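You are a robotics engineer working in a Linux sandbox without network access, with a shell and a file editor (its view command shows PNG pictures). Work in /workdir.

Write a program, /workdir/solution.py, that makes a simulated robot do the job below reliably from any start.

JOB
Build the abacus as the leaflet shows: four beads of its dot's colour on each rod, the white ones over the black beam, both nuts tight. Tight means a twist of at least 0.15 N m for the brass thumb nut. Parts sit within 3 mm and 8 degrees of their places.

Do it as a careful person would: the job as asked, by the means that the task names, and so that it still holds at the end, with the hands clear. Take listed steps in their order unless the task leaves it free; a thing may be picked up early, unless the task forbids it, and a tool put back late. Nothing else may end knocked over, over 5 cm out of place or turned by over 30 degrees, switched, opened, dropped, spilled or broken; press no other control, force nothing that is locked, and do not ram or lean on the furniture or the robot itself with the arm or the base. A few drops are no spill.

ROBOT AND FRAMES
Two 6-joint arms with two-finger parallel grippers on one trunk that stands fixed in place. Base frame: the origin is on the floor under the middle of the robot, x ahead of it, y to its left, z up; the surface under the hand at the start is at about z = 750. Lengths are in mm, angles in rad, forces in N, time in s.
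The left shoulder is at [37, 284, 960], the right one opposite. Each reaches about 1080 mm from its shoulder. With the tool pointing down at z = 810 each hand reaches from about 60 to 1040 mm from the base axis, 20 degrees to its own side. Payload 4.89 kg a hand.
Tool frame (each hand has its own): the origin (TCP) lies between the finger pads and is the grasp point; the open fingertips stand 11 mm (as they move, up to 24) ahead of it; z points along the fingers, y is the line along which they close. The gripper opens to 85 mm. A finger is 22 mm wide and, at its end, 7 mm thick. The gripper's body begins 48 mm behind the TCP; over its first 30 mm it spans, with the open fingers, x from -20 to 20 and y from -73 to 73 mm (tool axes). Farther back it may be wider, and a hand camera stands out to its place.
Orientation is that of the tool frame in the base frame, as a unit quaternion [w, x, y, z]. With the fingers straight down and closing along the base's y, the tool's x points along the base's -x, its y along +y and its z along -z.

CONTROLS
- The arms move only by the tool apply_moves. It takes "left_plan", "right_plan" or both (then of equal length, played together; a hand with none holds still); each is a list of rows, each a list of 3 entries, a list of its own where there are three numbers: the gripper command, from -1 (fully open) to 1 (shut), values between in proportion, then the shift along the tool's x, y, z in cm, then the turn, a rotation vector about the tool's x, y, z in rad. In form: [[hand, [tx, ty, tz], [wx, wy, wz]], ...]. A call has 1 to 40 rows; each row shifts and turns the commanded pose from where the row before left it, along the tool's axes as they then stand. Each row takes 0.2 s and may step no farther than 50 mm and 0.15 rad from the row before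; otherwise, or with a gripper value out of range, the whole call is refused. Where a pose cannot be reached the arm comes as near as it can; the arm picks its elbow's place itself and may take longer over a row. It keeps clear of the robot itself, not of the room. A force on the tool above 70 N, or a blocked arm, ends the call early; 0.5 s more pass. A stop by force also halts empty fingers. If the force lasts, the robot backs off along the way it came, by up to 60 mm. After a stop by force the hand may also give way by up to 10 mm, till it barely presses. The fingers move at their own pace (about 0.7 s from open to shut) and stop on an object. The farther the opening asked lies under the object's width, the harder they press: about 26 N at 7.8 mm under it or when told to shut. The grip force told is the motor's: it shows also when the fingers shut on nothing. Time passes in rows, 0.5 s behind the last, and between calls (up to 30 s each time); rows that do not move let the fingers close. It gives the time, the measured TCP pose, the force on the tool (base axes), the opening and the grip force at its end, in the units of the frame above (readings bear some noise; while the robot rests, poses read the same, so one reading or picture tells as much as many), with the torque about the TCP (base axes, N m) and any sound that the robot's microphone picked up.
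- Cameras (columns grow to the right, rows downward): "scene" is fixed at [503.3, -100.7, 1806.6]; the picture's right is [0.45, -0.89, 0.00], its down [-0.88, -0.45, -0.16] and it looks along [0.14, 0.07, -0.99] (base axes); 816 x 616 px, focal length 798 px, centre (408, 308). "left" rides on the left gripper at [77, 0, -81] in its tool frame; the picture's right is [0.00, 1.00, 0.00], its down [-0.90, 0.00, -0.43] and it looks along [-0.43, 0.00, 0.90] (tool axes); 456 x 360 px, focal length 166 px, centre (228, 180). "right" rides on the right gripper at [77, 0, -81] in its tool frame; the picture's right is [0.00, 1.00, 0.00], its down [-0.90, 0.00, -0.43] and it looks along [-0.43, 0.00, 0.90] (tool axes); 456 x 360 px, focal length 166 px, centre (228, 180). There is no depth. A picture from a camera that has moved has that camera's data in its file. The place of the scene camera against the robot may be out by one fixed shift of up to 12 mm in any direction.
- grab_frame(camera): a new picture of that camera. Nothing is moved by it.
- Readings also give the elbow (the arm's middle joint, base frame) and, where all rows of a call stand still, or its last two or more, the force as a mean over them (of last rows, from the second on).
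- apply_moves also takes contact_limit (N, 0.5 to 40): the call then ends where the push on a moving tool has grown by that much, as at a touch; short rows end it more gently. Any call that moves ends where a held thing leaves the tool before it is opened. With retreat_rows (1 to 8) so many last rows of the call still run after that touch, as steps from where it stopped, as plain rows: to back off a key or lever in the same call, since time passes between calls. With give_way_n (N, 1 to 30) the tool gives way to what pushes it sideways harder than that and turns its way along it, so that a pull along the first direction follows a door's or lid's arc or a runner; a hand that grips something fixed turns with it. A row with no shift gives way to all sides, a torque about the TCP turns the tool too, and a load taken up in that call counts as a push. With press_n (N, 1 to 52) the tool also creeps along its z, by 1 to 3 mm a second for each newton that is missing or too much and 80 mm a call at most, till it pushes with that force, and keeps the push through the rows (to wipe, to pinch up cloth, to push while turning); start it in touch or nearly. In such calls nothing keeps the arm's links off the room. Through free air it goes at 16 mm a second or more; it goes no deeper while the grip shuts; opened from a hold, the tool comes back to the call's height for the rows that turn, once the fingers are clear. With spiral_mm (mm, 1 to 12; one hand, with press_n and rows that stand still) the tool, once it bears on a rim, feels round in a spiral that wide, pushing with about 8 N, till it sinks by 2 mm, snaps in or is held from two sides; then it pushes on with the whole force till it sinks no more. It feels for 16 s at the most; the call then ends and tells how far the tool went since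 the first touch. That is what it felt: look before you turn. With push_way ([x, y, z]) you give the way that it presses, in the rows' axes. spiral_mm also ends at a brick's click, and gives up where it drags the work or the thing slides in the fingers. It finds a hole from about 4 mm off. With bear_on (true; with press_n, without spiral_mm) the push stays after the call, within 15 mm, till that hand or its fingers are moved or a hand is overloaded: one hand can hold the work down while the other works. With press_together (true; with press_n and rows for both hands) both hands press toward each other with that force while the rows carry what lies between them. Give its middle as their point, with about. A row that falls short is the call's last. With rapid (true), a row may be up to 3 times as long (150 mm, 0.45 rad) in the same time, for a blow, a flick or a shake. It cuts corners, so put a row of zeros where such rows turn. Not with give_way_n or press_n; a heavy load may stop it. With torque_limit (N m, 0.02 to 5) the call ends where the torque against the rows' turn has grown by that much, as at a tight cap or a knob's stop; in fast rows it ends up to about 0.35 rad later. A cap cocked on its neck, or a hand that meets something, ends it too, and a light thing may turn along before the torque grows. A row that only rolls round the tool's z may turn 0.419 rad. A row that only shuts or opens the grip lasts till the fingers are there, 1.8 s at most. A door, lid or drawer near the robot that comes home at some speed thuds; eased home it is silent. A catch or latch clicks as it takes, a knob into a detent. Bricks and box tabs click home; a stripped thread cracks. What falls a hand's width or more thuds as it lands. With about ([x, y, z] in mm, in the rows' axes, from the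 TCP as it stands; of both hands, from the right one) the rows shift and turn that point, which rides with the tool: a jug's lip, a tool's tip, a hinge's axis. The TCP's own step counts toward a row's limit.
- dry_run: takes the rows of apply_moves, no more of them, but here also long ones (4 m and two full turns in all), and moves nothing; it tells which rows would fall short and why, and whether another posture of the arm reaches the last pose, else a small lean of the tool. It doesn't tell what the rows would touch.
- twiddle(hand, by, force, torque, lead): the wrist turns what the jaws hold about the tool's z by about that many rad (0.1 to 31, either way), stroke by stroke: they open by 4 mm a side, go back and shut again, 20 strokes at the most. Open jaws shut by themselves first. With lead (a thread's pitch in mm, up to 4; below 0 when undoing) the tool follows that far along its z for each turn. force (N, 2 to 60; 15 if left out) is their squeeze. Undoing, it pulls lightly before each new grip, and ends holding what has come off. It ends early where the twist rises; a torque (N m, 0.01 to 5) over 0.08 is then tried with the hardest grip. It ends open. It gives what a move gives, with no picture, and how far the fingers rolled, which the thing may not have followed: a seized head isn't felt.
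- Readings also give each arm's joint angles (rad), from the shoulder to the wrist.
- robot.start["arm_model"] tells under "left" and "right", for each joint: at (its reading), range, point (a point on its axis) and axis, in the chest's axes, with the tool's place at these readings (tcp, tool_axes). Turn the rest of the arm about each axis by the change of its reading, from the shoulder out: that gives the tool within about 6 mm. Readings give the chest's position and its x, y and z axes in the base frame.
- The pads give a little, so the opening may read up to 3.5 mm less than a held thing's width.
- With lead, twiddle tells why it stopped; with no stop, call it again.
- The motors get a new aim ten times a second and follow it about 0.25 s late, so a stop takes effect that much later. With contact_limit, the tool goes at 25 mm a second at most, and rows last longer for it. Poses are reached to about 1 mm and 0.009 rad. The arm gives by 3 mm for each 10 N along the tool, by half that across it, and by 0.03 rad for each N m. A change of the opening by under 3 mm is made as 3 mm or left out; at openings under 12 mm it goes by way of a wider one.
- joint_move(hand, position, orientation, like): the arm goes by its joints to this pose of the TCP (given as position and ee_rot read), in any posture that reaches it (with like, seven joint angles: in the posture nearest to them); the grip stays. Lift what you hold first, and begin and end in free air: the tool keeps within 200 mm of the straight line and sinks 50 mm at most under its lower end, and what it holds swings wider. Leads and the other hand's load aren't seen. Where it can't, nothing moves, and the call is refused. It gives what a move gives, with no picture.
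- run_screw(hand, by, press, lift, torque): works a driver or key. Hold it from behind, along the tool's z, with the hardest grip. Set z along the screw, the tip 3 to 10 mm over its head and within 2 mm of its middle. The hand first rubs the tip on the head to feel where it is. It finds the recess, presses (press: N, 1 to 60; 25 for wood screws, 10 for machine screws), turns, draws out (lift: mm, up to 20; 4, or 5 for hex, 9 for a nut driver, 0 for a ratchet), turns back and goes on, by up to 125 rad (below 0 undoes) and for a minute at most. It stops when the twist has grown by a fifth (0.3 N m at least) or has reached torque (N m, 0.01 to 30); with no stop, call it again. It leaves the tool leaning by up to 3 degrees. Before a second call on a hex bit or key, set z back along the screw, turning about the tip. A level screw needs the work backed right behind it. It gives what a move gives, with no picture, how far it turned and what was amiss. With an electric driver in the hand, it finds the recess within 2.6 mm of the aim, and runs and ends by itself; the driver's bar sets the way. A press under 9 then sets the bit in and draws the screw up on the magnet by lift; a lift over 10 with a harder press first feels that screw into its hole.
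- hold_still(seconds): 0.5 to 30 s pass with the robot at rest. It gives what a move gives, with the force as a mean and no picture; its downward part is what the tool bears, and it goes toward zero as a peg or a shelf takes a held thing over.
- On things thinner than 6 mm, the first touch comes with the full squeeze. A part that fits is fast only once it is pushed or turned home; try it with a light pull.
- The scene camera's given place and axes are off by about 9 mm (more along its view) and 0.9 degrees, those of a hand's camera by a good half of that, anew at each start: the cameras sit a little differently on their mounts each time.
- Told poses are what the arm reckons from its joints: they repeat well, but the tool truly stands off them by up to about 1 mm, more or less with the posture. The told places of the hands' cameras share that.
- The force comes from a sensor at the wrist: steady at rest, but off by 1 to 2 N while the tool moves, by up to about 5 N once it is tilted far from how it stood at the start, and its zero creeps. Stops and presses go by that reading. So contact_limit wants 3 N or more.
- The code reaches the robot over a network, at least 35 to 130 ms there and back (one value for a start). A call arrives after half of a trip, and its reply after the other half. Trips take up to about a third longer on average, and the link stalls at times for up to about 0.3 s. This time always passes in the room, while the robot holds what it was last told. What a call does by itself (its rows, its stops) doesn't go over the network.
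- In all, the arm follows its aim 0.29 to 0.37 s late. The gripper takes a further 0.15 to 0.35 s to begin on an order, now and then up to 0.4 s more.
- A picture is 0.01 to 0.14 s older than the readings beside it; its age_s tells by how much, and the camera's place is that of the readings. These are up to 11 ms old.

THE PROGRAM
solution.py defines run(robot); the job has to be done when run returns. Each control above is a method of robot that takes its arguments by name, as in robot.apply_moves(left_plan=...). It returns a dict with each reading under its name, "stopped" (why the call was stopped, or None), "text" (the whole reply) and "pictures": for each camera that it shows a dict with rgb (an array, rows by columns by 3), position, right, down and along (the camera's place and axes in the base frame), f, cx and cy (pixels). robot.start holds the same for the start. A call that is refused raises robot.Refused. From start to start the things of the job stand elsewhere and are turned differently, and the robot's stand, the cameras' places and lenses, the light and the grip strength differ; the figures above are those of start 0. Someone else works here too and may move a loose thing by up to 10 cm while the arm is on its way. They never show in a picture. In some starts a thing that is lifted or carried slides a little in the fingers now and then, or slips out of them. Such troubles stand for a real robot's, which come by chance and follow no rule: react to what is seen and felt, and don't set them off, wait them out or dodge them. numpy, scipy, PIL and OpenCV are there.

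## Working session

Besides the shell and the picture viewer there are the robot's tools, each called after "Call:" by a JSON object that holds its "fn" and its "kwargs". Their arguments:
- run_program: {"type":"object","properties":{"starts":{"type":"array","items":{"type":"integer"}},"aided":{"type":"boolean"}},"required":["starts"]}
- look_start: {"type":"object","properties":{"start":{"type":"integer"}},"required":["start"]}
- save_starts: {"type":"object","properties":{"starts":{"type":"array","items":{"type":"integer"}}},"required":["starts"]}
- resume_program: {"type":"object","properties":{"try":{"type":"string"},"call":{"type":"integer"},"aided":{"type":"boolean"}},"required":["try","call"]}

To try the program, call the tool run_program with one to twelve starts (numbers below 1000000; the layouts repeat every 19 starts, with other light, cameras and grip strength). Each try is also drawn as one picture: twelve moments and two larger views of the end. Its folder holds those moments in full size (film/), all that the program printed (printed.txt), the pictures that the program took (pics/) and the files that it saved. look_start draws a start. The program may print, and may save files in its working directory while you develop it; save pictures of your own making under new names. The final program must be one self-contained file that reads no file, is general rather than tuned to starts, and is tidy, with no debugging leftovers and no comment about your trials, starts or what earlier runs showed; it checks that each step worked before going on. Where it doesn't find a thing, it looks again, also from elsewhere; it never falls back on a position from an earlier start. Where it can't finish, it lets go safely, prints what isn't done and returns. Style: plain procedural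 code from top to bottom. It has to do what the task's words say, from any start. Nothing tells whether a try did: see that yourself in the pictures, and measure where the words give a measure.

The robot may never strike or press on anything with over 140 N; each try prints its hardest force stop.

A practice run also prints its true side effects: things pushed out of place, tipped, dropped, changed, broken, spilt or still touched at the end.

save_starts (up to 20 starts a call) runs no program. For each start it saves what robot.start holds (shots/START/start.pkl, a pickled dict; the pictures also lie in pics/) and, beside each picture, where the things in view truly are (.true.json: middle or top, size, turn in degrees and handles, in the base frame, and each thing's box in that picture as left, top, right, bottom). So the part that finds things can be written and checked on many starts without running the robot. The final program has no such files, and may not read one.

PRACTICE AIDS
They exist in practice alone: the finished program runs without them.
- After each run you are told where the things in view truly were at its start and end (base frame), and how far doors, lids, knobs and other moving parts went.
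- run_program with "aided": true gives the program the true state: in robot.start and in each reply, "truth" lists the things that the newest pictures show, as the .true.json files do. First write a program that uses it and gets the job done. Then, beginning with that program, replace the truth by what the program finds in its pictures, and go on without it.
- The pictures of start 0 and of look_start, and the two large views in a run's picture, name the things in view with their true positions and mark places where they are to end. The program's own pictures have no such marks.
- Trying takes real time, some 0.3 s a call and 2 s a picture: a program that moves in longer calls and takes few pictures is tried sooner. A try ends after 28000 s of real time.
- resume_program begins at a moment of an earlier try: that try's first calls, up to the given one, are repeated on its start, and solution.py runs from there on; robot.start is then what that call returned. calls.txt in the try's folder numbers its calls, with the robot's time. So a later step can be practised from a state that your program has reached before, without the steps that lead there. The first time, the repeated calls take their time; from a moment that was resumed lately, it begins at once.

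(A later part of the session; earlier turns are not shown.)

Call:
{"fn": "run_program", "kwargs": {"starts": [57,58,60,61,62,63,66,68,70,72,74,75]}}

```text
start 57: the program ran to its end; ended at 1266 s after 539 calls; force stops 0; side effects: none; picture: runs/025_start57/film.png
truly, at the start (base frame, mm): red abacus bead middle [715.0, 230.0, 767.0], turned 116.0 degrees; yellow abacus bead middle [853.0, -26.0, 767.0], turned 165.0 degrees; blue abacus bead middle [706.0, 309.0, 758.0], turned -115.0 degrees; red abacus bead middle [650.0, 23.0, 767.0], turned 180.0 degrees; yellow abacus bead middle [616.0, 168.0, 767.0], turned 163.0 degrees; blue abacus bead middle [677.0, -50.0, 767.0], turned 0.0 degrees; red abacus bead middle [577.0, 299.0, 758.0], turned 48.0 degrees; yellow abacus bead middle [710.0, 152.0, 767.0], turned -90.0 degrees; blue abacus bead middle [677.0, -123.0, 767.0], turned -105.0 degrees; red abacus bead middle [582.0, 97.0, 767.0], turned -113.0 degrees; yellow abacus bead middle [564.0, -226.0, 767.0], turned 34.0 degrees; blue abacus bead middle [556.0, -37.0, 767.0], turned -155.0 degrees; white abacus bead middle [622.0, -63.0, 767.0], turned -170.0 degrees; white abacus bead middle [755.0, 138.0, 767.0], turned 81.0 degrees; white abacus bead middle [789.0, 84.0, 767.0], turned -32.0 degrees; black abacus beam middle [720.0, -255.0, 772.0], turned 0.0 degrees
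truly, at the end (base frame, mm): red abacus bead middle [760.0, -26.0, 817.0], turned 58.0 degrees; yellow abacus bead middle [760.0, -71.0, 833.0], turned 107.0 degrees; blue abacus bead middle [761.0, -116.0, 785.0], turned -12.0 degrees; red abacus bead middle [760.0, -26.0, 785.0], turned -153.0 degrees; yellow abacus bead middle [761.0, -71.0, 801.0], turned 167.0 degrees; blue abacus bead middle [760.0, -116.0, 801.0], turned 4.0 degrees; red abacus bead middle [761.0, -26.0, 833.0], turned 97.0 degrees; yellow abacus bead middle [760.0, -71.0, 785.0], turned -91.0 degrees; blue abacus bead middle [760.0, -116.0, 817.0], turned -77.0 degrees; red abacus bead middle [760.0, -26.0, 801.0], turned -157.0 degrees; yellow abacus bead middle [761.0, -71.0, 817.0], turned 19.0 degrees; blue abacus bead middle [760.0, -116.0, 833.0], turned -99.0 degrees; white abacus bead middle [761.0, -26.0, 877.0], turned -122.0 degrees; white abacus bead middle [760.0, -71.0, 877.0], turned 73.0 degrees; white abacus bead middle [760.0, -116.0, 877.0], turned 29.0 degrees; black abacus beam middle [760.0, -71.0, 863.0], turned 90.0 degrees
The abacus is built and both nuts are tight.
real 2604

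start 58: the program ran to its end; ended at 1404 s after 613 calls; force stops 0; side effects: none; picture: runs/025_start58/film.png
truly, at the start (base frame, mm): red abacus bead middle [814.0, 287.0, 758.0], turned 94.0 degrees; yellow abacus bead middle [957.0, 51.0, 767.0], turned 133.0 degrees; blue abacus bead middle [746.0, 235.0, 758.0], turned -83.0 degrees; red abacus bead middle [810.0, 43.0, 767.0], turned -90.0 degrees; yellow abacus bead middle [701.0, 93.0, 767.0], turned -59.0 degrees; blue abacus bead middle [764.0, -28.0, 767.0], turned 1.0 degrees; red abacus bead middle [624.0, 160.0, 761.0], turned 28.0 degrees; yellow abacus bead middle [642.0, -33.0, 767.0], turned 55.0 degrees; blue abacus bead middle [638.0, 64.0, 767.0], turned 77.0 degrees; red abacus bead middle [698.0, -131.0, 767.0], turned -138.0 degrees; yellow abacus bead middle [726.0, -184.0, 767.0], turned -147.0 degrees; blue abacus bead middle [691.0, 45.0, 767.0], turned -90.0 degrees; white abacus bead middle [749.0, 45.0, 767.0], turned -90.0 degrees; white abacus bead middle [860.0, 119.0, 767.0], turned -112.0 degrees; white abacus bead middle [870.0, 174.0, 767.0], turned 166.0 degrees; black abacus beam middle [820.0, -305.0, 772.0], turned 0.0 degrees
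truly, at the end (base frame, mm): red abacus bead middle [797.0, -48.0, 817.0], turned 95.0 degrees; yellow abacus bead middle [795.0, -92.0, 833.0], turned 113.0 degrees; blue abacus bead middle [792.0, -137.0, 785.0], turned 6.0 degrees; red abacus bead middle [798.0, -47.0, 785.0], turned -97.0 degrees; yellow abacus bead middle [794.0, -93.0, 785.0], turned -105.0 degrees; blue abacus bead middle [792.0, -137.0, 817.0], turned 28.0 degrees; red abacus bead middle [797.0, -48.0, 833.0], turned 108.0 degrees; yellow abacus bead middle [795.0, -93.0, 817.0], turned 60.0 degrees; blue abacus bead middle [791.0, -138.0, 801.0], turned 25.0 degrees; red abacus bead middle [797.0, -47.0, 801.0], turned 169.0 degrees; yellow abacus bead middle [795.0, -93.0, 801.0], turned -164.0 degrees; blue abacus bead middle [792.0, -138.0, 833.0], turned -63.0 degrees; white abacus bead middle [797.0, -49.0, 877.0], turned -73.0 degrees; white abacus bead middle [791.0, -138.0, 877.0], turned -117.0 degrees; white abacus bead middle [794.0, -93.0, 877.0], turned 152.0 degrees; black abacus beam middle [795.0, -92.0, 863.0], turned 86.0 degrees
The abacus is built and both nuts are tight.
real 2710

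start 60: the program ran to its end; ended at 2508 s after 808 calls; force stops 0; side effects: none; picture: runs/025_start60/film.png
truly, at the start (base frame, mm): red abacus bead middle [673.0, 349.0, 758.0], turned -41.0 degrees; yellow abacus bead middle [770.0, 202.0, 767.0], turned -90.0 degrees; blue abacus bead middle [713.0, 296.0, 767.0], turned -139.0 degrees; red abacus bead middle [623.0, 140.0, 767.0], turned 22.0 degrees; yellow abacus bead middle [523.0, 216.0, 758.0], turned -158.0 degrees; blue abacus bead middle [677.0, 0.0, 767.0], turned 165.0 degrees; red abacus bead middle [591.0, 314.0, 762.0], turned -179.0 degrees; yellow abacus bead middle [627.0, 208.0, 767.0], turned 52.0 degrees; blue abacus bead middle [577.0, 169.0, 767.0], turned 106.0 degrees; red abacus bead middle [575.0, 57.0, 767.0], turned -78.0 degrees; yellow abacus bead middle [521.0, -48.0, 758.0], turned 45.0 degrees; blue abacus bead middle [523.0, 100.0, 760.0], turned 141.0 degrees; white abacus bead middle [630.0, 57.0, 767.0], turned 76.0 degrees; white abacus bead middle [771.0, 252.0, 767.0], turned 22.0 degrees; white abacus bead middle [862.0, 13.0, 767.0], turned 60.0 degrees; black abacus beam middle [720.0, -205.0, 772.0], turned 0.0 degrees
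truly, at the end (base frame, mm): red abacus bead middle [759.0, 25.0, 817.0], turned -61.0 degrees; yellow abacus bead middle [759.0, -19.0, 801.0], turned -45.0 degrees; blue abacus bead middle [759.0, -65.0, 785.0], turned -103.0 degrees; red abacus bead middle [760.0, 25.0, 785.0], turned -8.0 degrees; yellow abacus bead middle [759.0, -19.0, 817.0], turned -158.0 degrees; blue abacus bead middle [759.0, -65.0, 801.0], turned -158.0 degrees; red abacus bead middle [589.0, 308.0, 762.0], turned 180.0 degrees; yellow abacus bead middle [760.0, -20.0, 785.0], turned 59.0 degrees; blue abacus bead middle [760.0, -65.0, 817.0], turned 146.0 degrees; red abacus bead middle [760.0, 25.0, 801.0], turned -19.0 degrees; yellow abacus bead middle [760.0, -21.0, 833.0], turned 92.0 degrees; blue abacus bead middle [760.0, -66.0, 833.0], turned -138.0 degrees; white abacus bead middle [630.0, 57.0, 767.0], turned 76.0 degrees; white abacus bead middle [771.0, 252.0, 767.0], turned 22.0 degrees; white abacus bead middle [862.0, 13.0, 767.0], turned 60.0 degrees; black abacus beam middle [720.0, -205.0, 772.0], turned 0.0 degrees
Not done: the red bead could not be fitted.
Still to be fitted: 4 x bead
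Still to be fitted: 1 x beam
Still to be fitted: 1 x top bar
Still to be fitted: 2 x nut
real 3349

start 61: the program ran to its end; ended at 1445 s after 635 calls; force stops 0; side effects: none; picture: runs/025_start61/film.png
truly, at the start (base frame, mm): red abacus bead middle [670.0, 333.0, 762.0], turned -59.0 degrees; yellow abacus bead middle [928.0, 228.0, 767.0], turned 83.0 degrees; blue abacus bead middle [758.0, 361.0, 761.0], turned 50.0 degrees; red abacus bead middle [834.0, 96.0, 767.0], turned -126.0 degrees; yellow abacus bead middle [673.0, 176.0, 761.0], turned -100.0 degrees; blue abacus bead middle [760.0, 61.0, 767.0], turned -90.0 degrees; red abacus bead middle [873.0, 427.0, 758.0], turned -99.0 degrees; yellow abacus bead middle [731.0, 201.0, 767.0], turned 50.0 degrees; blue abacus bead middle [688.0, 248.0, 767.0], turned 83.0 degrees; red abacus bead middle [723.0, 130.0, 767.0], turned -123.0 degrees; yellow abacus bead middle [673.0, 44.0, 761.0], turned 101.0 degrees; blue abacus bead middle [713.0, -23.0, 767.0], turned -7.0 degrees; white abacus bead middle [804.0, 18.0, 767.0], turned -51.0 degrees; white abacus bead middle [921.0, 312.0, 767.0], turned -90.0 degrees; white abacus bead middle [973.0, 176.0, 767.0], turned 83.0 degrees; black abacus beam middle [895.0, -146.0, 772.0], turned 8.0 degrees
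truly, at the end (base frame, mm): red abacus bead middle [811.0, 60.0, 833.0], turned -26.0 degrees; yellow abacus bead middle [812.0, 16.0, 801.0], turned 51.0 degrees; blue abacus bead middle [812.0, -30.0, 833.0], turned -144.0 degrees; red abacus bead middle [811.0, 60.0, 801.0], turned -108.0 degrees; yellow abacus bead middle [812.0, 16.0, 833.0], turned -22.0 degrees; blue abacus bead middle [811.0, -30.0, 801.0], turned -90.0 degrees; red abacus bead middle [812.0, 60.0, 817.0], turned -116.0 degrees; yellow abacus bead middle [812.0, 15.0, 785.0], turned 53.0 degrees; blue abacus bead middle [812.0, -30.0, 785.0], turned 85.0 degrees; red abacus bead middle [811.0, 60.0, 785.0], turned 39.0 degrees; yellow abacus bead middle [812.0, 16.0, 817.0], turned -129.0 degrees; blue abacus bead middle [811.0, -30.0, 817.0], turned -16.0 degrees; white abacus bead middle [812.0, 60.0, 877.0], turned -102.0 degrees; white abacus bead middle [812.0, -30.0, 877.0], turned -135.0 degrees; white abacus bead middle [811.0, 15.0, 877.0], turned 78.0 degrees; black abacus beam middle [811.0, 15.0, 863.0], turned -90.0 degrees
The abacus is built and both nuts are tight.
real 2876

start 62: the program ran to its end; ended at 1338 s after 582 calls; force stops 0; side effects: none; picture: runs/025_start62/film.png
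truly, at the start (base frame, mm): red abacus bead middle [637.0, 184.0, 767.0], turned 98.0 degrees; yellow abacus bead middle [870.0, 102.0, 767.0], turned -90.0 degrees; blue abacus bead middle [691.0, 262.0, 758.0], turned -171.0 degrees; red abacus bead middle [771.0, -76.0, 767.0], turned 67.0 degrees; yellow abacus bead middle [689.0, 100.0, 767.0], turned -90.0 degrees; blue abacus bead middle [749.0, -15.0, 767.0], turned -19.0 degrees; red abacus bead middle [639.0, 236.0, 758.0], turned -152.0 degrees; yellow abacus bead middle [837.0, 31.0, 767.0], turned 104.0 degrees; blue abacus bead middle [637.0, 57.0, 767.0], turned 92.0 degrees; red abacus bead middle [663.0, -180.0, 767.0], turned -137.0 degrees; yellow abacus bead middle [656.0, -32.0, 767.0], turned 59.0 degrees; blue abacus bead middle [627.0, -117.0, 762.0], turned -60.0 degrees; white abacus bead middle [742.0, 98.0, 767.0], turned 131.0 degrees; white abacus bead middle [944.0, 18.0, 767.0], turned 98.0 degrees; white abacus bead middle [946.0, -30.0, 767.0], turned -27.0 degrees; black abacus beam middle [854.0, -288.0, 772.0], turned 176.0 degrees
truly, at the end (base frame, mm): red abacus bead middle [805.0, -44.0, 817.0], turned 110.0 degrees; yellow abacus bead middle [803.0, -88.0, 833.0], turned -79.0 degrees; blue abacus bead middle [802.0, -133.0, 785.0], turned -25.0 degrees; red abacus bead middle [805.0, -44.0, 801.0], turned 110.0 degrees; yellow abacus bead middle [803.0, -89.0, 785.0], turned 49.0 degrees; blue abacus bead middle [801.0, -133.0, 817.0], turned -85.0 degrees; red abacus bead middle [805.0, -43.0, 785.0], turned -100.0 degrees; yellow abacus bead middle [803.0, -89.0, 801.0], turned 89.0 degrees; blue abacus bead middle [802.0, -133.0, 801.0], turned 65.0 degrees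; red abacus bead middle [805.0, -44.0, 833.0], turned -97.0 degrees; yellow abacus bead middle [804.0, -88.0, 817.0], turned 66.0 degrees; blue abacus bead middle [802.0, -133.0, 833.0], turned -121.0 degrees; white abacus bead middle [803.0, -88.0, 877.0], turned 128.0 degrees; white abacus bead middle [806.0, -44.0, 877.0], turned 110.0 degrees; white abacus bead middle [801.0, -133.0, 877.0], turned -86.0 degrees; black abacus beam middle [803.0, -89.0, 863.0], turned -92.0 degrees
The abacus is built and both nuts are tight.
real 2824

start 63: the program ran to its end; ended at 1227 s after 558 calls; force stops 0; side effects: none; picture: runs/025_start63/film.png
truly, at the start (base frame, mm): red abacus bead middle [700.0, 298.0, 767.0], turned -94.0 degrees; yellow abacus bead middle [878.0, 143.0, 767.0], turned 60.0 degrees; blue abacus bead middle [592.0, 271.0, 767.0], turned 117.0 degrees; red abacus bead middle [754.0, 133.0, 767.0], turned -139.0 degrees; yellow abacus bead middle [592.0, 183.0, 767.0], turned -62.0 degrees; blue abacus bead middle [701.0, -40.0, 767.0], turned -171.0 degrees; red abacus bead middle [739.0, 374.0, 758.0], turned -112.0 degrees; yellow abacus bead middle [760.0, 202.0, 767.0], turned -90.0 degrees; blue abacus bead middle [633.0, 115.0, 767.0], turned -116.0 degrees; red abacus bead middle [586.0, -76.0, 767.0], turned 102.0 degrees; yellow abacus bead middle [606.0, -127.0, 767.0], turned 60.0 degrees; blue abacus bead middle [587.0, 54.0, 767.0], turned -169.0 degrees; white abacus bead middle [719.0, 48.0, 767.0], turned -36.0 degrees; white abacus bead middle [829.0, 215.0, 767.0], turned 81.0 degrees; white abacus bead middle [903.0, 68.0, 767.0], turned 76.0 degrees; black abacus beam middle [770.0, -205.0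, 772.0], turned 0.0 degrees
truly, at the end (base frame, mm): red abacus bead middle [813.0, 25.0, 801.0], turned -58.0 degrees; yellow abacus bead middle [811.0, -20.0, 801.0], turned 59.0 degrees; blue abacus bead middle [812.0, -65.0, 801.0], turned -136.0 degrees; red abacus bead middle [813.0, 25.0, 785.0], turned 168.0 degrees; yellow abacus bead middle [812.0, -20.0, 833.0], turned -74.0 degrees; blue abacus bead middle [812.0, -65.0, 817.0], turned -159.0 degrees; red abacus bead middle [813.0, 25.0, 817.0], turned -77.0 degrees; yellow abacus bead middle [812.0, -20.0, 785.0], turned -88.0 degrees; blue abacus bead middle [811.0, -65.0, 833.0], turned -112.0 degrees; red abacus bead middle [813.0, 25.0, 833.0], turned 167.0 degrees; yellow abacus bead middle [812.0, -20.0, 817.0], turned 96.0 degrees; blue abacus bead middle [811.0, -66.0, 785.0], turned -122.0 degrees; white abacus bead middle [811.0, -20.0, 877.0], turned -30.0 degrees; white abacus bead middle [812.0, 25.0, 877.0], turned 103.0 degrees; white abacus bead middle [810.0, -65.0, 877.0], turned 109.0 degrees; black abacus beam middle [813.0, -20.0, 863.0], turned 89.0 degrees
The abacus is built and both nuts are tight.
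real 2398

start 66: the program ran to its end; ended at 1402 s after 608 calls; force stops 0; side effects: none; picture: runs/025_start66/film.png
truly, at the start (base frame, mm): red abacus bead middle [770.0, 448.0, 758.0], turned 165.0 degrees; yellow abacus bead middle [1009.0, 248.0, 767.0], turned -6.0 degrees; blue abacus bead middle [695.0, 376.0, 767.0], turned 161.0 degrees; red abacus bead middle [782.0, 246.0, 767.0], turned -179.0 degrees; yellow abacus bead middle [689.0, 265.0, 767.0], turned 106.0 degrees; blue abacus bead middle [836.0, 88.0, 767.0], turned 128.0 degrees; red abacus bead middle [872.0, 475.0, 758.0], turned -33.0 degrees; yellow abacus bead middle [849.0, 310.0, 767.0], turned -9.0 degrees; blue abacus bead middle [735.0, 39.0, 767.0], turned -159.0 degrees; red abacus bead middle [696.0, 104.0, 767.0], turned 73.0 degrees; yellow abacus bead middle [823.0, -46.0, 767.0], turned 64.0 degrees; blue abacus bead middle [742.0, 274.0, 767.0], turned 94.0 degrees; white abacus bead middle [832.0, 146.0, 767.0], turned 175.0 degrees; white abacus bead middle [940.0, 378.0, 767.0], turned 58.0 degrees; white abacus bead middle [993.0, 126.0, 767.0], turned 3.0 degrees; black abacus beam middle [870.0, -105.0, 772.0], turned 0.0 degrees
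truly, at the end (base frame, mm): red abacus bead middle [779.0, 94.0, 833.0], turned -56.0 degrees; yellow abacus bead middle [785.0, 49.0, 833.0], turned -17.0 degrees; blue abacus bead middle [792.0, 5.0, 817.0], turned -72.0 degrees; red abacus bead middle [779.0, 94.0, 785.0], turned -161.0 degrees; yellow abacus bead middle [785.0, 49.0, 817.0], turned 139.0 degrees; blue abacus bead middle [791.0, 6.0, 785.0], turned 118.0 degrees; red abacus bead middle [779.0, 93.0, 801.0], turned -36.0 degrees; yellow abacus bead middle [784.0, 49.0, 785.0], turned 94.0 degrees; blue abacus bead middle [792.0, 5.0, 833.0], turned -2.0 degrees; red abacus bead middle [779.0, 94.0, 817.0], turned 79.0 degrees; yellow abacus bead middle [785.0, 49.0, 801.0], turned 82.0 degrees; blue abacus bead middle [791.0, 6.0, 801.0], turned 115.0 degrees; white abacus bead middle [780.0, 94.0, 877.0], turned 139.0 degrees; white abacus bead middle [792.0, 5.0, 877.0], turned 26.0 degrees; white abacus bead middle [785.0, 49.0, 877.0], turned -2.0 degrees; black abacus beam middle [785.0, 49.0, 863.0], turned -82.0 degrees
The abacus is built and both nuts are tight.
real 2832

start 68: the program ran to its end; ended at 1276 s after 579 calls; force stops 0; side effects: none; picture: runs/025_start68/film.png
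truly, at the start (base frame, mm): red abacus bead middle [741.0, 478.0, 758.0], turned 58.0 degrees; yellow abacus bead middle [957.0, 163.0, 767.0], turned 7.0 degrees; blue abacus bead middle [672.0, 368.0, 767.0], turned 160.0 degrees; red abacus bead middle [778.0, 290.0, 767.0], turned 85.0 degrees; yellow abacus bead middle [689.0, 300.0, 767.0], turned -90.0 degrees; blue abacus bead middle [787.0, 166.0, 767.0], turned -50.0 degrees; red abacus bead middle [816.0, 463.0, 758.0], turned -50.0 degrees; yellow abacus bead middle [825.0, 291.0, 767.0], turned 155.0 degrees; blue abacus bead middle [665.0, 182.0, 767.0], turned -47.0 degrees; red abacus bead middle [687.0, 249.0, 767.0], turned 70.0 degrees; yellow abacus bead middle [653.0, 9.0, 767.0], turned -104.0 degrees; blue abacus bead middle [627.0, 269.0, 762.0], turned -150.0 degrees; white abacus bead middle [750.0, 245.0, 767.0], turned -90.0 degrees; white abacus bead middle [950.0, 225.0, 767.0], turned -71.0 degrees; white abacus bead middle [869.0, 245.0, 767.0], turned -90.0 degrees; black abacus beam middle [820.0, -105.0, 772.0], turned 0.0 degrees
truly, at the end (base frame, mm): red abacus bead middle [758.0, 109.0, 833.0], turned 127.0 degrees; yellow abacus bead middle [762.0, 64.0, 833.0], turned 36.0 degrees; blue abacus bead middle [766.0, 20.0, 817.0], turned 153.0 degrees; red abacus bead middle [758.0, 109.0, 785.0], turned 57.0 degrees; yellow abacus bead middle [762.0, 64.0, 801.0], turned -130.0 degrees; blue abacus bead middle [766.0, 19.0, 785.0], turned -49.0 degrees; red abacus bead middle [758.0, 110.0, 817.0], turned 3.0 degrees; yellow abacus bead middle [761.0, 65.0, 785.0], turned 168.0 degrees; blue abacus bead middle [766.0, 19.0, 801.0], turned 75.0 degrees; red abacus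 bead middle [758.0, 109.0, 801.0], turned 29.0 degrees; yellow abacus bead middle [761.0, 64.0, 817.0], turned -109.0 degrees; blue abacus bead middle [766.0, 20.0, 833.0], turned -44.0 degrees; white abacus bead middle [762.0, 64.0, 877.0], turned -130.0 degrees; white abacus bead middle [758.0, 110.0, 877.0], turned -41.0 degrees; white abacus bead middle [765.0, 20.0, 877.0], turned -178.0 degrees; black abacus beam middle [762.0, 64.0, 863.0], turned -85.0 degrees
The abacus is built and both nuts are tight.
real 2563

start 70: the program ran to its end; ended at 1498 s after 646 calls; force stops 0; side effects: none; picture: runs/025_start70/film.png
truly, at the start (base frame, mm): red abacus bead middle [621.0, 246.0, 762.0], turned 79.0 degrees; yellow abacus bead middle [891.0, 170.0, 767.0], turned 165.0 degrees; blue abacus bead middle [815.0, 303.0, 758.0], turned -99.0 degrees; red abacus bead middle [789.0, 64.0, 767.0], turned -86.0 degrees; yellow abacus bead middle [648.0, -114.0, 767.0], turned -132.0 degrees; blue abacus bead middle [765.0, -17.0, 767.0], turned 67.0 degrees; red abacus bead middle [673.0, 296.0, 758.0], turned -78.0 degrees; yellow abacus bead middle [670.0, -57.0, 767.0], turned 171.0 degrees; blue abacus bead middle [645.0, 64.0, 767.0], turned -128.0 degrees; red abacus bead middle [819.0, 156.0, 767.0], turned -170.0 degrees; yellow abacus bead middle [674.0, -218.0, 767.0], turned 115.0 degrees; blue abacus bead middle [675.0, 113.0, 767.0], turned -87.0 degrees; white abacus bead middle [809.0, 107.0, 767.0], turned -86.0 degrees; white abacus bead middle [854.0, 92.0, 767.0], turned -112.0 degrees; white abacus bead middle [945.0, 29.0, 767.0], turned 66.0 degrees; black abacus beam middle [820.0, -255.0, 772.0], turned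 0.0 degrees
truly, at the end (base frame, mm): red abacus bead middle [745.0, -55.0, 833.0], turned 68.0 degrees; yellow abacus bead middle [746.0, -100.0, 801.0], turned 137.0 degrees; blue abacus bead middle [747.0, -144.0, 785.0], turned -138.0 degrees; red abacus bead middle [746.0, -55.0, 785.0], turned 1.0 degrees; yellow abacus bead middle [747.0, -100.0, 817.0], turned -127.0 degrees; blue abacus bead middle [747.0, -145.0, 801.0], turned 113.0 degrees; red abacus bead middle [745.0, -55.0, 817.0], turned -21.0 degrees; yellow abacus bead middle [747.0, -99.0, 785.0], turned 159.0 degrees; blue abacus bead middle [747.0, -144.0, 817.0], turned 158.0 degrees; red abacus bead middle [745.0, -54.0, 801.0], turned 144.0 degrees; yellow abacus bead middle [746.0, -100.0, 833.0], turned 120.0 degrees; blue abacus bead middle [747.0, -145.0, 833.0], turned -128.0 degrees; white abacus bead middle [747.0, -99.0, 877.0], turned -82.0 degrees; white abacus bead middle [746.0, -55.0, 877.0], turned -158.0 degrees; white abacus bead middle [747.0, -144.0, 877.0], turned 70.0 degrees; black abacus beam middle [747.0, -99.0, 863.0], turned -89.0 degrees
The abacus is built and both nuts are tight.
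real 3134

start 72: the program ran to its end; ended at 1680 s after 706 calls; force stops 0; side effects: none; picture: runs/025_start72/film.png
truly, at the start (base frame, mm): red abacus bead middle [749.0, 344.0, 758.0], turned -158.0 degrees; yellow abacus bead middle [806.0, 170.0, 767.0], turned 128.0 degrees; blue abacus bead middle [811.0, 282.0, 767.0], turned 130.0 degrees; red abacus bead middle [721.0, 3.0, 767.0], turned 57.0 degrees; yellow abacus bead middle [694.0, -95.0, 767.0], turned 57.0 degrees; blue abacus bead middle [733.0, 102.0, 767.0], turned -95.0 degrees; red abacus bead middle [678.0, 334.0, 758.0], turned 46.0 degrees; yellow abacus bead middle [571.0, 82.0, 762.0], turned 96.0 degrees; blue abacus bead middle [608.0, 28.0, 767.0], turned -121.0 degrees; red abacus bead middle [610.0, 203.0, 767.0], turned 138.0 degrees; yellow abacus bead middle [644.0, -101.0, 767.0], turned -179.0 degrees; blue abacus bead middle [572.0, -126.0, 758.0], turned -125.0 degrees; white abacus bead middle [711.0, 153.0, 767.0], turned -40.0 degrees; white abacus bead middle [886.0, 147.0, 767.0], turned 81.0 degrees; white abacus bead middle [888.0, 53.0, 767.0], turned 138.0 degrees; black abacus beam middle [770.0, -205.0, 772.0], turned 0.0 degrees
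truly, at the end (base frame, mm): red abacus bead middle [809.0, 26.0, 817.0], turned -179.0 degrees; yellow abacus bead middle [811.0, -20.0, 785.0], turned 125.0 degrees; blue abacus bead middle [812.0, -64.0, 817.0], turned 125.0 degrees; red abacus bead middle [809.0, 26.0, 801.0], turned 110.0 degrees; yellow abacus bead middle [810.0, -19.0, 817.0], turned 75.0 degrees; blue abacus bead middle [812.0, -64.0, 833.0], turned 26.0 degrees; red abacus bead middle [809.0, 26.0, 833.0], turned 98.0 degrees; yellow abacus bead middle [811.0, -19.0, 833.0], turned 154.0 degrees; blue abacus bead middle [811.0, -64.0, 801.0], turned -158.0 degrees; red abacus bead middle [809.0, 26.0, 785.0], turned 100.0 degrees; yellow abacus bead middle [810.0, -19.0, 801.0], turned 157.0 degrees; blue abacus bead middle [811.0, -64.0, 785.0], turned -113.0 degrees; white abacus bead middle [810.0, 26.0, 877.0], turned -80.0 degrees; white abacus bead middle [811.0, -19.0, 877.0], turned 78.0 degrees; white abacus bead middle [812.0, -63.0, 877.0], turned 149.0 degrees; black abacus beam middle [811.0, -18.0, 863.0], turned -89.0 degrees
The abacus is built and both nuts are tight.
real 3457

start 74: the program ran to its end; ended at 1264 s after 567 calls; force stops 0; side effects: none; picture: runs/025_start74/film.png
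truly, at the start (base frame, mm): red abacus bead middle [678.0, 270.0, 767.0], turned -16.0 degrees; yellow abacus bead middle [887.0, 196.0, 767.0], turned 75.0 degrees; blue abacus bead middle [788.0, 358.0, 758.0], turned -3.0 degrees; red abacus bead middle [811.0, 143.0, 767.0], turned -90.0 degrees; yellow abacus bead middle [689.0, 200.0, 767.0], turned -90.0 degrees; blue abacus bead middle [771.0, 28.0, 767.0], turned 30.0 degrees; red abacus bead middle [774.0, 406.0, 758.0], turned 135.0 degrees; yellow abacus bead middle [707.0, 57.0, 767.0], turned -135.0 degrees; blue abacus bead middle [659.0, 54.0, 767.0], turned 157.0 degrees; red abacus bead middle [651.0, -39.0, 767.0], turned -13.0 degrees; yellow abacus bead middle [758.0, -103.0, 767.0], turned -108.0 degrees; blue abacus bead middle [750.0, 211.0, 767.0], turned -128.0 degrees; white abacus bead middle [742.0, 117.0, 767.0], turned -169.0 degrees; white abacus bead middle [927.0, 42.0, 767.0], turned 8.0 degrees; white abacus bead middle [869.0, 145.0, 767.0], turned -90.0 degrees; black abacus beam middle [820.0, -205.0, 772.0], turned 0.0 degrees
truly, at the end (base frame, mm): red abacus bead middle [822.0, 24.0, 785.0], turned 99.0 degrees; yellow abacus bead middle [812.0, -20.0, 833.0], turned 61.0 degrees; blue abacus bead middle [804.0, -65.0, 785.0], turned 12.0 degrees; red abacus bead middle [821.0, 24.0, 801.0], turned -111.0 degrees; yellow abacus bead middle [812.0, -20.0, 785.0], turned -114.0 degrees; blue abacus bead middle [804.0, -65.0, 801.0], turned 19.0 degrees; red abacus bead middle [821.0, 23.0, 833.0], turned 122.0 degrees; yellow abacus bead middle [812.0, -20.0, 801.0], turned -174.0 degrees; blue abacus bead middle [803.0, -65.0, 817.0], turned -75.0 degrees; red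 abacus bead middle [821.0, 23.0, 817.0], turned -46.0 degrees; yellow abacus bead middle [812.0, -20.0, 817.0], turned -118.0 degrees; blue abacus bead middle [804.0, -65.0, 833.0], turned 4.0 degrees; white abacus bead middle [822.0, 24.0, 877.0], turned -124.0 degrees; white abacus bead middle [813.0, -20.0, 877.0], turned 66.0 degrees; white abacus bead middle [804.0, -65.0, 877.0], turned 13.0 degrees; black abacus beam middle [813.0, -20.0, 863.0], turned 78.0 degrees
The abacus is built and both nuts are tight.
real 2565

start 75: the program ran to its end; ended at 1233 s after 539 calls; force stops 0; side effects: none; picture: runs/025_start75/film.png
truly, at the start (base frame, mm): red abacus bead middle [667.0, 434.0, 758.0], turned -17.0 degrees; yellow abacus bead middle [781.0, 209.0, 767.0], turned -47.0 degrees; blue abacus bead middle [585.0, 262.0, 767.0], turned 176.0 degrees; red abacus bead middle [652.0, 69.0, 767.0], turned 31.0 degrees; yellow abacus bead middle [539.0, 117.0, 767.0], turned 54.0 degrees; blue abacus bead middle [647.0, 130.0, 767.0], turned 26.0 degrees; red abacus bead middle [698.0, 378.0, 758.0], turned -88.0 degrees; yellow abacus bead middle [710.0, 202.0, 767.0], turned -90.0 degrees; blue abacus bead middle [550.0, 212.0, 767.0], turned 114.0 degrees; red abacus bead middle [563.0, -152.0, 767.0], turned -148.0 degrees; yellow abacus bead middle [555.0, 45.0, 767.0], turned 74.0 degrees; blue abacus bead middle [724.0, 121.0, 767.0], turned -122.0 degrees; white abacus bead middle [662.0, -2.0, 767.0], turned -21.0 degrees; white abacus bead middle [835.0, 100.0, 767.0], turned -177.0 degrees; white abacus bead middle [829.0, -12.0, 767.0], turned 75.0 degrees; black abacus beam middle [720.0, -205.0, 772.0],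 turned 0.0 degrees
truly, at the end (base frame, mm): red abacus bead middle [759.0, 25.0, 833.0], turned -29.0 degrees; yellow abacus bead middle [759.0, -21.0, 817.0], turned -42.0 degrees; blue abacus bead middle [759.0, -66.0, 801.0], turned -147.0 degrees; red abacus bead middle [760.0, 24.0, 785.0], turned -47.0 degrees; yellow abacus bead middle [759.0, -21.0, 833.0], turned 70.0 degrees; blue abacus bead middle [759.0, -66.0, 833.0], turned 62.0 degrees; red abacus bead middle [759.0, 24.0, 801.0], turned -137.0 degrees; yellow abacus bead middle [759.0, -21.0, 801.0], turned -89.0 degrees; blue abacus bead middle [758.0, -66.0, 785.0], turned 97.0 degrees; red abacus bead middle [760.0, 24.0, 817.0], turned -144.0 degrees; yellow abacus bead middle [759.0, -21.0, 785.0], turned 72.0 degrees; blue abacus bead middle [759.0, -66.0, 817.0], turned -164.0 degrees; white abacus bead middle [759.0, -66.0, 877.0], turned 20.0 degrees; white abacus bead middle [759.0, -21.0, 877.0], turned -163.0 degrees; white abacus bead middle [760.0, 24.0, 877.0], turned -121.0 degrees; black abacus beam middle [759.0, -20.0, 863.0], turned 89.0 degrees
The abacus is built and both nuts are tight.
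real 2312
```

```bash
cd /workdir; ls; wc -l src/*; ls runs 2>/dev/null | tail -20
```

```text
__pycache__
anom.sh
body.py
build.sh
dev.py
devwrap.py
ed.py
ev1.py
ev2.py
exp1.py
lib0.py
meas1.py
meas2.py
meas3.py
meas4.py
mkresume.py
mont.py
pics
runs
shots
solution.py
src
src_v1
src_v2
src_v3
src_v4
src_v5
src_v6
start0
t1.py
t10.py
t11.py
t12.py
t13.py
t14.py
t15.py
t16.py
t17.py
t18.py
t19.py
t2.py
t20.py
t21.py
t22.py
t23.py
t24.py
t25.py
t26.py
t27.py
t28.py
t3.py
t30.py
t31.py
t32.py
t33.py
t34.py
t4.py
t5.py
t6.py
t7.py
t8.py
t9.py
tmp
tr.sh
tw.sh
v.py
vis0.py
z.py
  139 src/10_head.py
  163 src/20_pictures.py
  146 src/30_outline.py
  279 src/40_motion.py
  231 src/50_survey.py
  188 src/55_measure.py
  221 src/60_handle.py
  423 src/70_build.py
 1790 total
020_start3
020_start5
020_start6
020_start8
021_start6
022_start11
023_start3
024_start35
025_start57
025_start58
025_start60
025_start61
025_start62
025_start63
025_start66
025_start68
025_start70
025_start72
025_start74
025_start75
```

```bash
cd /workdir; cat anom.sh tw.sh tr.sh v.py z.py mkresume.py; ./anom.sh 025 | head -120
```

```text
#!/bin/sh
# anom.sh prefix : what went other than straight
for d in runs/$1_*; do echo "== $d  $(grep -c 'torque asked' $d/trace.txt) tight"; grep "take = None\|lay_down>\|search>\|FAILED\|sits = False\|track_stand = False\|measure_grip = False\|remeasure = 0.00\|grip_nut\|! short\|left the\|slip\|thud\|hold_post = None\|start_nut = False" $d/trace.txt | grep -v "let_go None thud\|! short travel" | sed 's/apply_moves //; s/\/None//; s/  */ /g; s/\[ /[/g; s/ M \[.*\] gap/ gap/' | cut -c1-${2:-120} | awk '{k=$2 $4 $5 $6} k!=p{print} {p=k}'; done
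#!/bin/sh
# tw.sh run t0 t1 [n]: compact trace between two times
awk -v a=$2 -v b=$3 '$1>=a && $1<=b' runs/$1/trace.txt | grep -v "track_stand = True\|! short travel\|let_go None thud\|add = None\|line_up\|twiddle\|search = None" | sed 's/apply_moves //; s/\/None//; s/ = None//; s/  */ /g; s/\[ /[/g; s/ M \[.*\] gap/ gap/; s/ (.bead.*//; s/ [a-z][a-z]-*0\.[0-2][0-9]//g' | cut -c1-130 | head -${4:-30}; echo
#!/bin/sh
# tr.sh run from-pattern count : compact trace
f=runs/$1/trace.txt
n=$(grep -n -- "$2" $f | sed -n "${4:-1}p" | cut -d: -f1)
tail -n +$n $f | grep -v "! short travel\|let_go None thud\|add = None" | sed 's/apply_moves //; s/ = True//; s/\/None//; s/  */ /g; s/\[ /[/g; s/ M \[.*\] gap/ gap/' | awk '{k=$2 $4 $5 $6} k!=p{print} {p=k}' | head -$3 | cut -c1-170
# usage: v.py run k i j ... : draws pictures with the state's outlines
from dev import *
L=load(sys.argv[1]); k=int(sys.argv[2]); ims=[]
for i in map(int,sys.argv[3:]):
    d=L[i]; v=logview(d); items=[]
    if state['stand'] is not None: items.append((state['stand'],SHAPES['stand']))
    for h in HANDS:
        if state['held'][h]: items.append((chain(tool(h),state['held'][h]['grip']),SHAPES[state['held'][h]['kind']]))
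    items+=[(t['pose'],SHAPES[t['kind']]) for t in state['things']]
    im=draw(v,items if k>1 else [],k,text='%d %s'%(i,d['tag']))
    if d['cam']=='scene': im=cv2.resize(im,(456*k,360*k),interpolation=cv2.INTER_AREA)
    ims.append(im)
n=min(len(ims),4//k)
while len(ims)%n: ims.append(ims[0]*0)
cv2.imwrite('tmp/a.png',np.vstack([np.hstack(ims[i:i+n]) for i in range(0,len(ims),n)])[...,::-1])
# usage: z.py run x y z i j ... : zoomed crops round a place, raw over outlined
from dev import *
L=load(sys.argv[1]); at=np.array(list(map(float,sys.argv[2:5]))); ims=[];ims2=[]
for i in map(int,sys.argv[5:]):
    d=L[i]; v=logview(d); nxt=L[min(i+1,len(L)-1)]['state']
    items=[(t['pose'],SHAPES[t['kind']]) for t in nxt['things']]
    p=at
    for h in HANDS:
        if state['held'][h] and d['cam']==h: items=[(chain(tool(h),nxt['held'][h]['grip'] if nxt['held'][h] else state['held'][h]['grip']),SHAPES[state['held'][h]['kind']])]; p=items[0][0][0]
    ims.append(draw(v,[],5,p,(28,28),text=str(i))); ims2.append(draw(v,items,5,p,(28,28)))
cv2.imwrite('tmp/a.png',np.vstack([np.hstack(ims),np.hstack(ims2)])[...,::-1])
# usage: mkresume.py RUN CALL [RUN CALL ...] [hook.py] : solution.py that goes on from a snapshot
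import sys,pickle,base64,subprocess,zlib
from t16 import snaps
a=[x for x in sys.argv[1:] if not x.endswith('.py')]; hooks=[x for x in sys.argv[1:] if x.endswith('.py')]
from dev import load
S=[]
for run,call in zip(a[::2],a[1::2]):
    c,name,args,st=[s for s in snaps(run) if s[0]==int(call)][-1]
    t=[float(l.split()[0]) for l in open(f'runs/{run}/trace.txt') if l.split()[1]=='c'+call][-1]
    S.append((t,st)); print(run,call,t,name,args)
open('tmp/resume.py','w').write('''

import base64 as _b,zlib as _z
_S=_pk.loads(_z.decompress(_b.b64decode(%r)))
def run(robot):
    st=min(_S,key=lambda s:abs(s[0]-robot.start['time']))[1]
    state['trails']={h:[] for h in HANDS}; state['felt']=set(); state['leaflet']=(25,0.); state.update(st); state.update(robot=_Proxy(robot),now=robot.start)
    G=globals(); add0,survey0=add,survey; live=[False]
    def add1(part,colour=None):
        if part in state['fitted']: return
        live[0]=True
        if '_hook' in G and _hook(part,colour): return
        add0(part,colour)
        if '_STOP' in G and _STOP(part): raise GiveUp('dev stop')
    G.update(add=add1,get_bearings=lambda:None,survey=lambda:live[0] and survey0())
    try: build(); print('built')
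    except GiveUp as why: print(why)
    for hand in HANDS: withdraw(hand)
    print('real',round(_time.time()-_T0))
'''%base64.b64encode(zlib.compress(pickle.dumps(S))).decode())
subprocess.run(['./build.sh','devwrap.py','tmp/resume.py']+hooks)
== runs/025_start57  2 tight
 1016 c493 p99 lay_down> right
== runs/025_start58  2 tight
 1100 c537 p105 lay_down> right
 1152 c566 p109 start_nut = False 
 1159 c569 p109 lay_down> left
== runs/025_start60  0 tight
 489 c304 p66 remeasure = 0.00 bead/red@[588.4 307.9 766.2] t73 s0.66 last 0.25
 489 c304 p66 take = None 
 497 c307 p68 search> 
 667 c352 p83 take = None 
 702 c362 p88 remeasure = 0.00 bead/red@[589.1 307.7 762.7] t89 s0.67 last 0.30
 702 c362 p88 take = None 
 708 c365 p90 search> 
 838 c397 p102 remeasure = 0.00 bead/red@[890.4 416.1 758. ] t0 s0.35 last 0.40
 838 c397 p102 take = None 
 844 c400 p104 search> 
 984 c434 p118 remeasure = 0.00 bead/red@[588.9 306.9 760.8] t85 s0.65 last 0.25
 984 c434 p118 take = None 
 1012 c440 p121 remeasure = 0.00 bead/red@[890.4 416.2 758. ] t0 s0.37 last 0.43
 1012 c440 p121 take = None 
 1017 c443 p123 search> 
 1148 c474 p135 search> 
 1272 c505 p148 search> 
 1398 c534 p160 search> 
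 1523 c564 p173 search> 
 1648 c593 p185 search> 
 1769 c624 p198 search> 
 1902 c655 p210 search> 
 2024 c686 p223 search> 
 2148 c715 p235 search> 
 2272 c748 p248 search> 
 2395 c779 p260 search> 
== runs/025_start61  2 tight
 538 c330 p71 lay_down> left
 641 c373 p80 lay_down> right [((array([910.01, 31.09, 777.08]), array([[1., 0., -0.], [-0
 666 c389 p82 lay_down> right [((array([909.54, 31.08, 777.01]), array([[1. , 0.01, -0. ], 
 1196 c589 p118 lay_down> right
== runs/025_start62  2 tight
 418 c255 p56 remeasure = 0.00 bead/yellow@[869.6 103.1 767. ] t0 s1.21 last 0.02
 418 c255 p56 take = None 
 586 c344 p72 lay_down> right [((array([858.84, -119.05, 777.06]), array([[1., 0., -0.], 
 1094 c538 p107 lay_down> right
== runs/025_start63  2 tight
 954 c496 p93 ! rise stopped in row 5 (left hand): the held thing left the tool None [586.1, 2.2, 821.7] F [-0.3, -0.2, 
 957 c497 p93 take = None 
 984 c514 p96 ! travel stopped in row 10 (left hand): the held thing left the tool None [714.9, 12.5, 913.7] F [0.0, 0.2
 987 c514 p96 travel FAILED aim left [714.9 12.5 912.65] [810.8 67.51 959.69]
 991 c517 p97 sits = False sh 0.19 [0.02 -0.03 0.05]
== runs/025_start66  2 tight
 414 c254 p55 remeasure = 0.00 bead/yellow@[1009.5 247.8 767. ] t0 s1.19 last 0.01
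 414 c254 p55 take = None 
 584 c342 p71 lay_down> left [((array([910.52, 77.93, 776.99]), array([[1., -0., 0.], [0
 608 c356 p73 lay_down> left [((array([909.81, 78.1 , 777.03]), array([[1., 0., -0.], [-0
== runs/025_start68  2 tight
 527 c332 p69 lay_down> left [((array([859.26, 81.28, 777.08]), array([[1., 0., -0.], [-0
 554 c348 p71 lay_down> left [((array([859.85, 80.36, 776.98]), array([[1., 0., -0.], [-0
 659 c401 p80 remeasure = 0.00 bead/white@[944.9 226.4 769.8] t48 s0.98 last 0.03
 659 c401 p80 take = None 
== runs/025_start70  2 tight
 480 c301 p61 search> 
 636 c346 p75 lay_down> left
 737 c399 p84 lay_down> right [((array([824.38, -70.17, 777.05]), array([[1. , 0.09, 0. ], 
 762 c414 p86 lay_down> right [((array([823.81, -70.66, 777.03]), array([[1. , 0.09, -0. ], 
== runs/025_start72  2 tight
 329 c204 p46 remeasure = 0.00 bead/blue@[732.7 102.4 767. ] t0 s1.27 last 0.03
 329 c204 p46 take = None 
 424 c257 p56 search> 
 499 c277 p63 take = None 
 509 c280 p65 search> 
 575 c293 p68 take = None 
 645 c312 p74 lay_down> left
 1044 c542 p112 ! short start_nut right [0.2 -0.21 -3.4 ] goal [808. -105.79 954.21] [-0.11 0. -0.34] stretch 739 roll 0
 1056 c551 p113 ! short glide right [-0.5 -0.2 -3.2] goal [808.1 -106.7 950.11] [-0.11 -0.11 -0.11] stretch 737 roll 0.2
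 1062 c554 p114 start_nut = False 
 1070 c557 p114 lay_down> right
 1131 c595 p119 ! short glide right [0.6 -0.7 -3. ] goal [808.7 -105.9 948.01] [-0.23 0.11 0.92] stretch 738 roll 0.22 [
 1137 c598 p120 start_nut = False 
 1144 c601 p120 lay_down> right
 1430 c661 p132 lay_down> right
== runs/025_start74  2 tight
 174 c111 p30 remeasure = 0.00 bead/yellow@[707. 56.8 767. ] t0 s1.19 last 0.01
 174 c111 p30 take = None 
 782 c473 p92 lay_down> right
== runs/025_start75  2 tight
 707 c427 p84 take = None 
```

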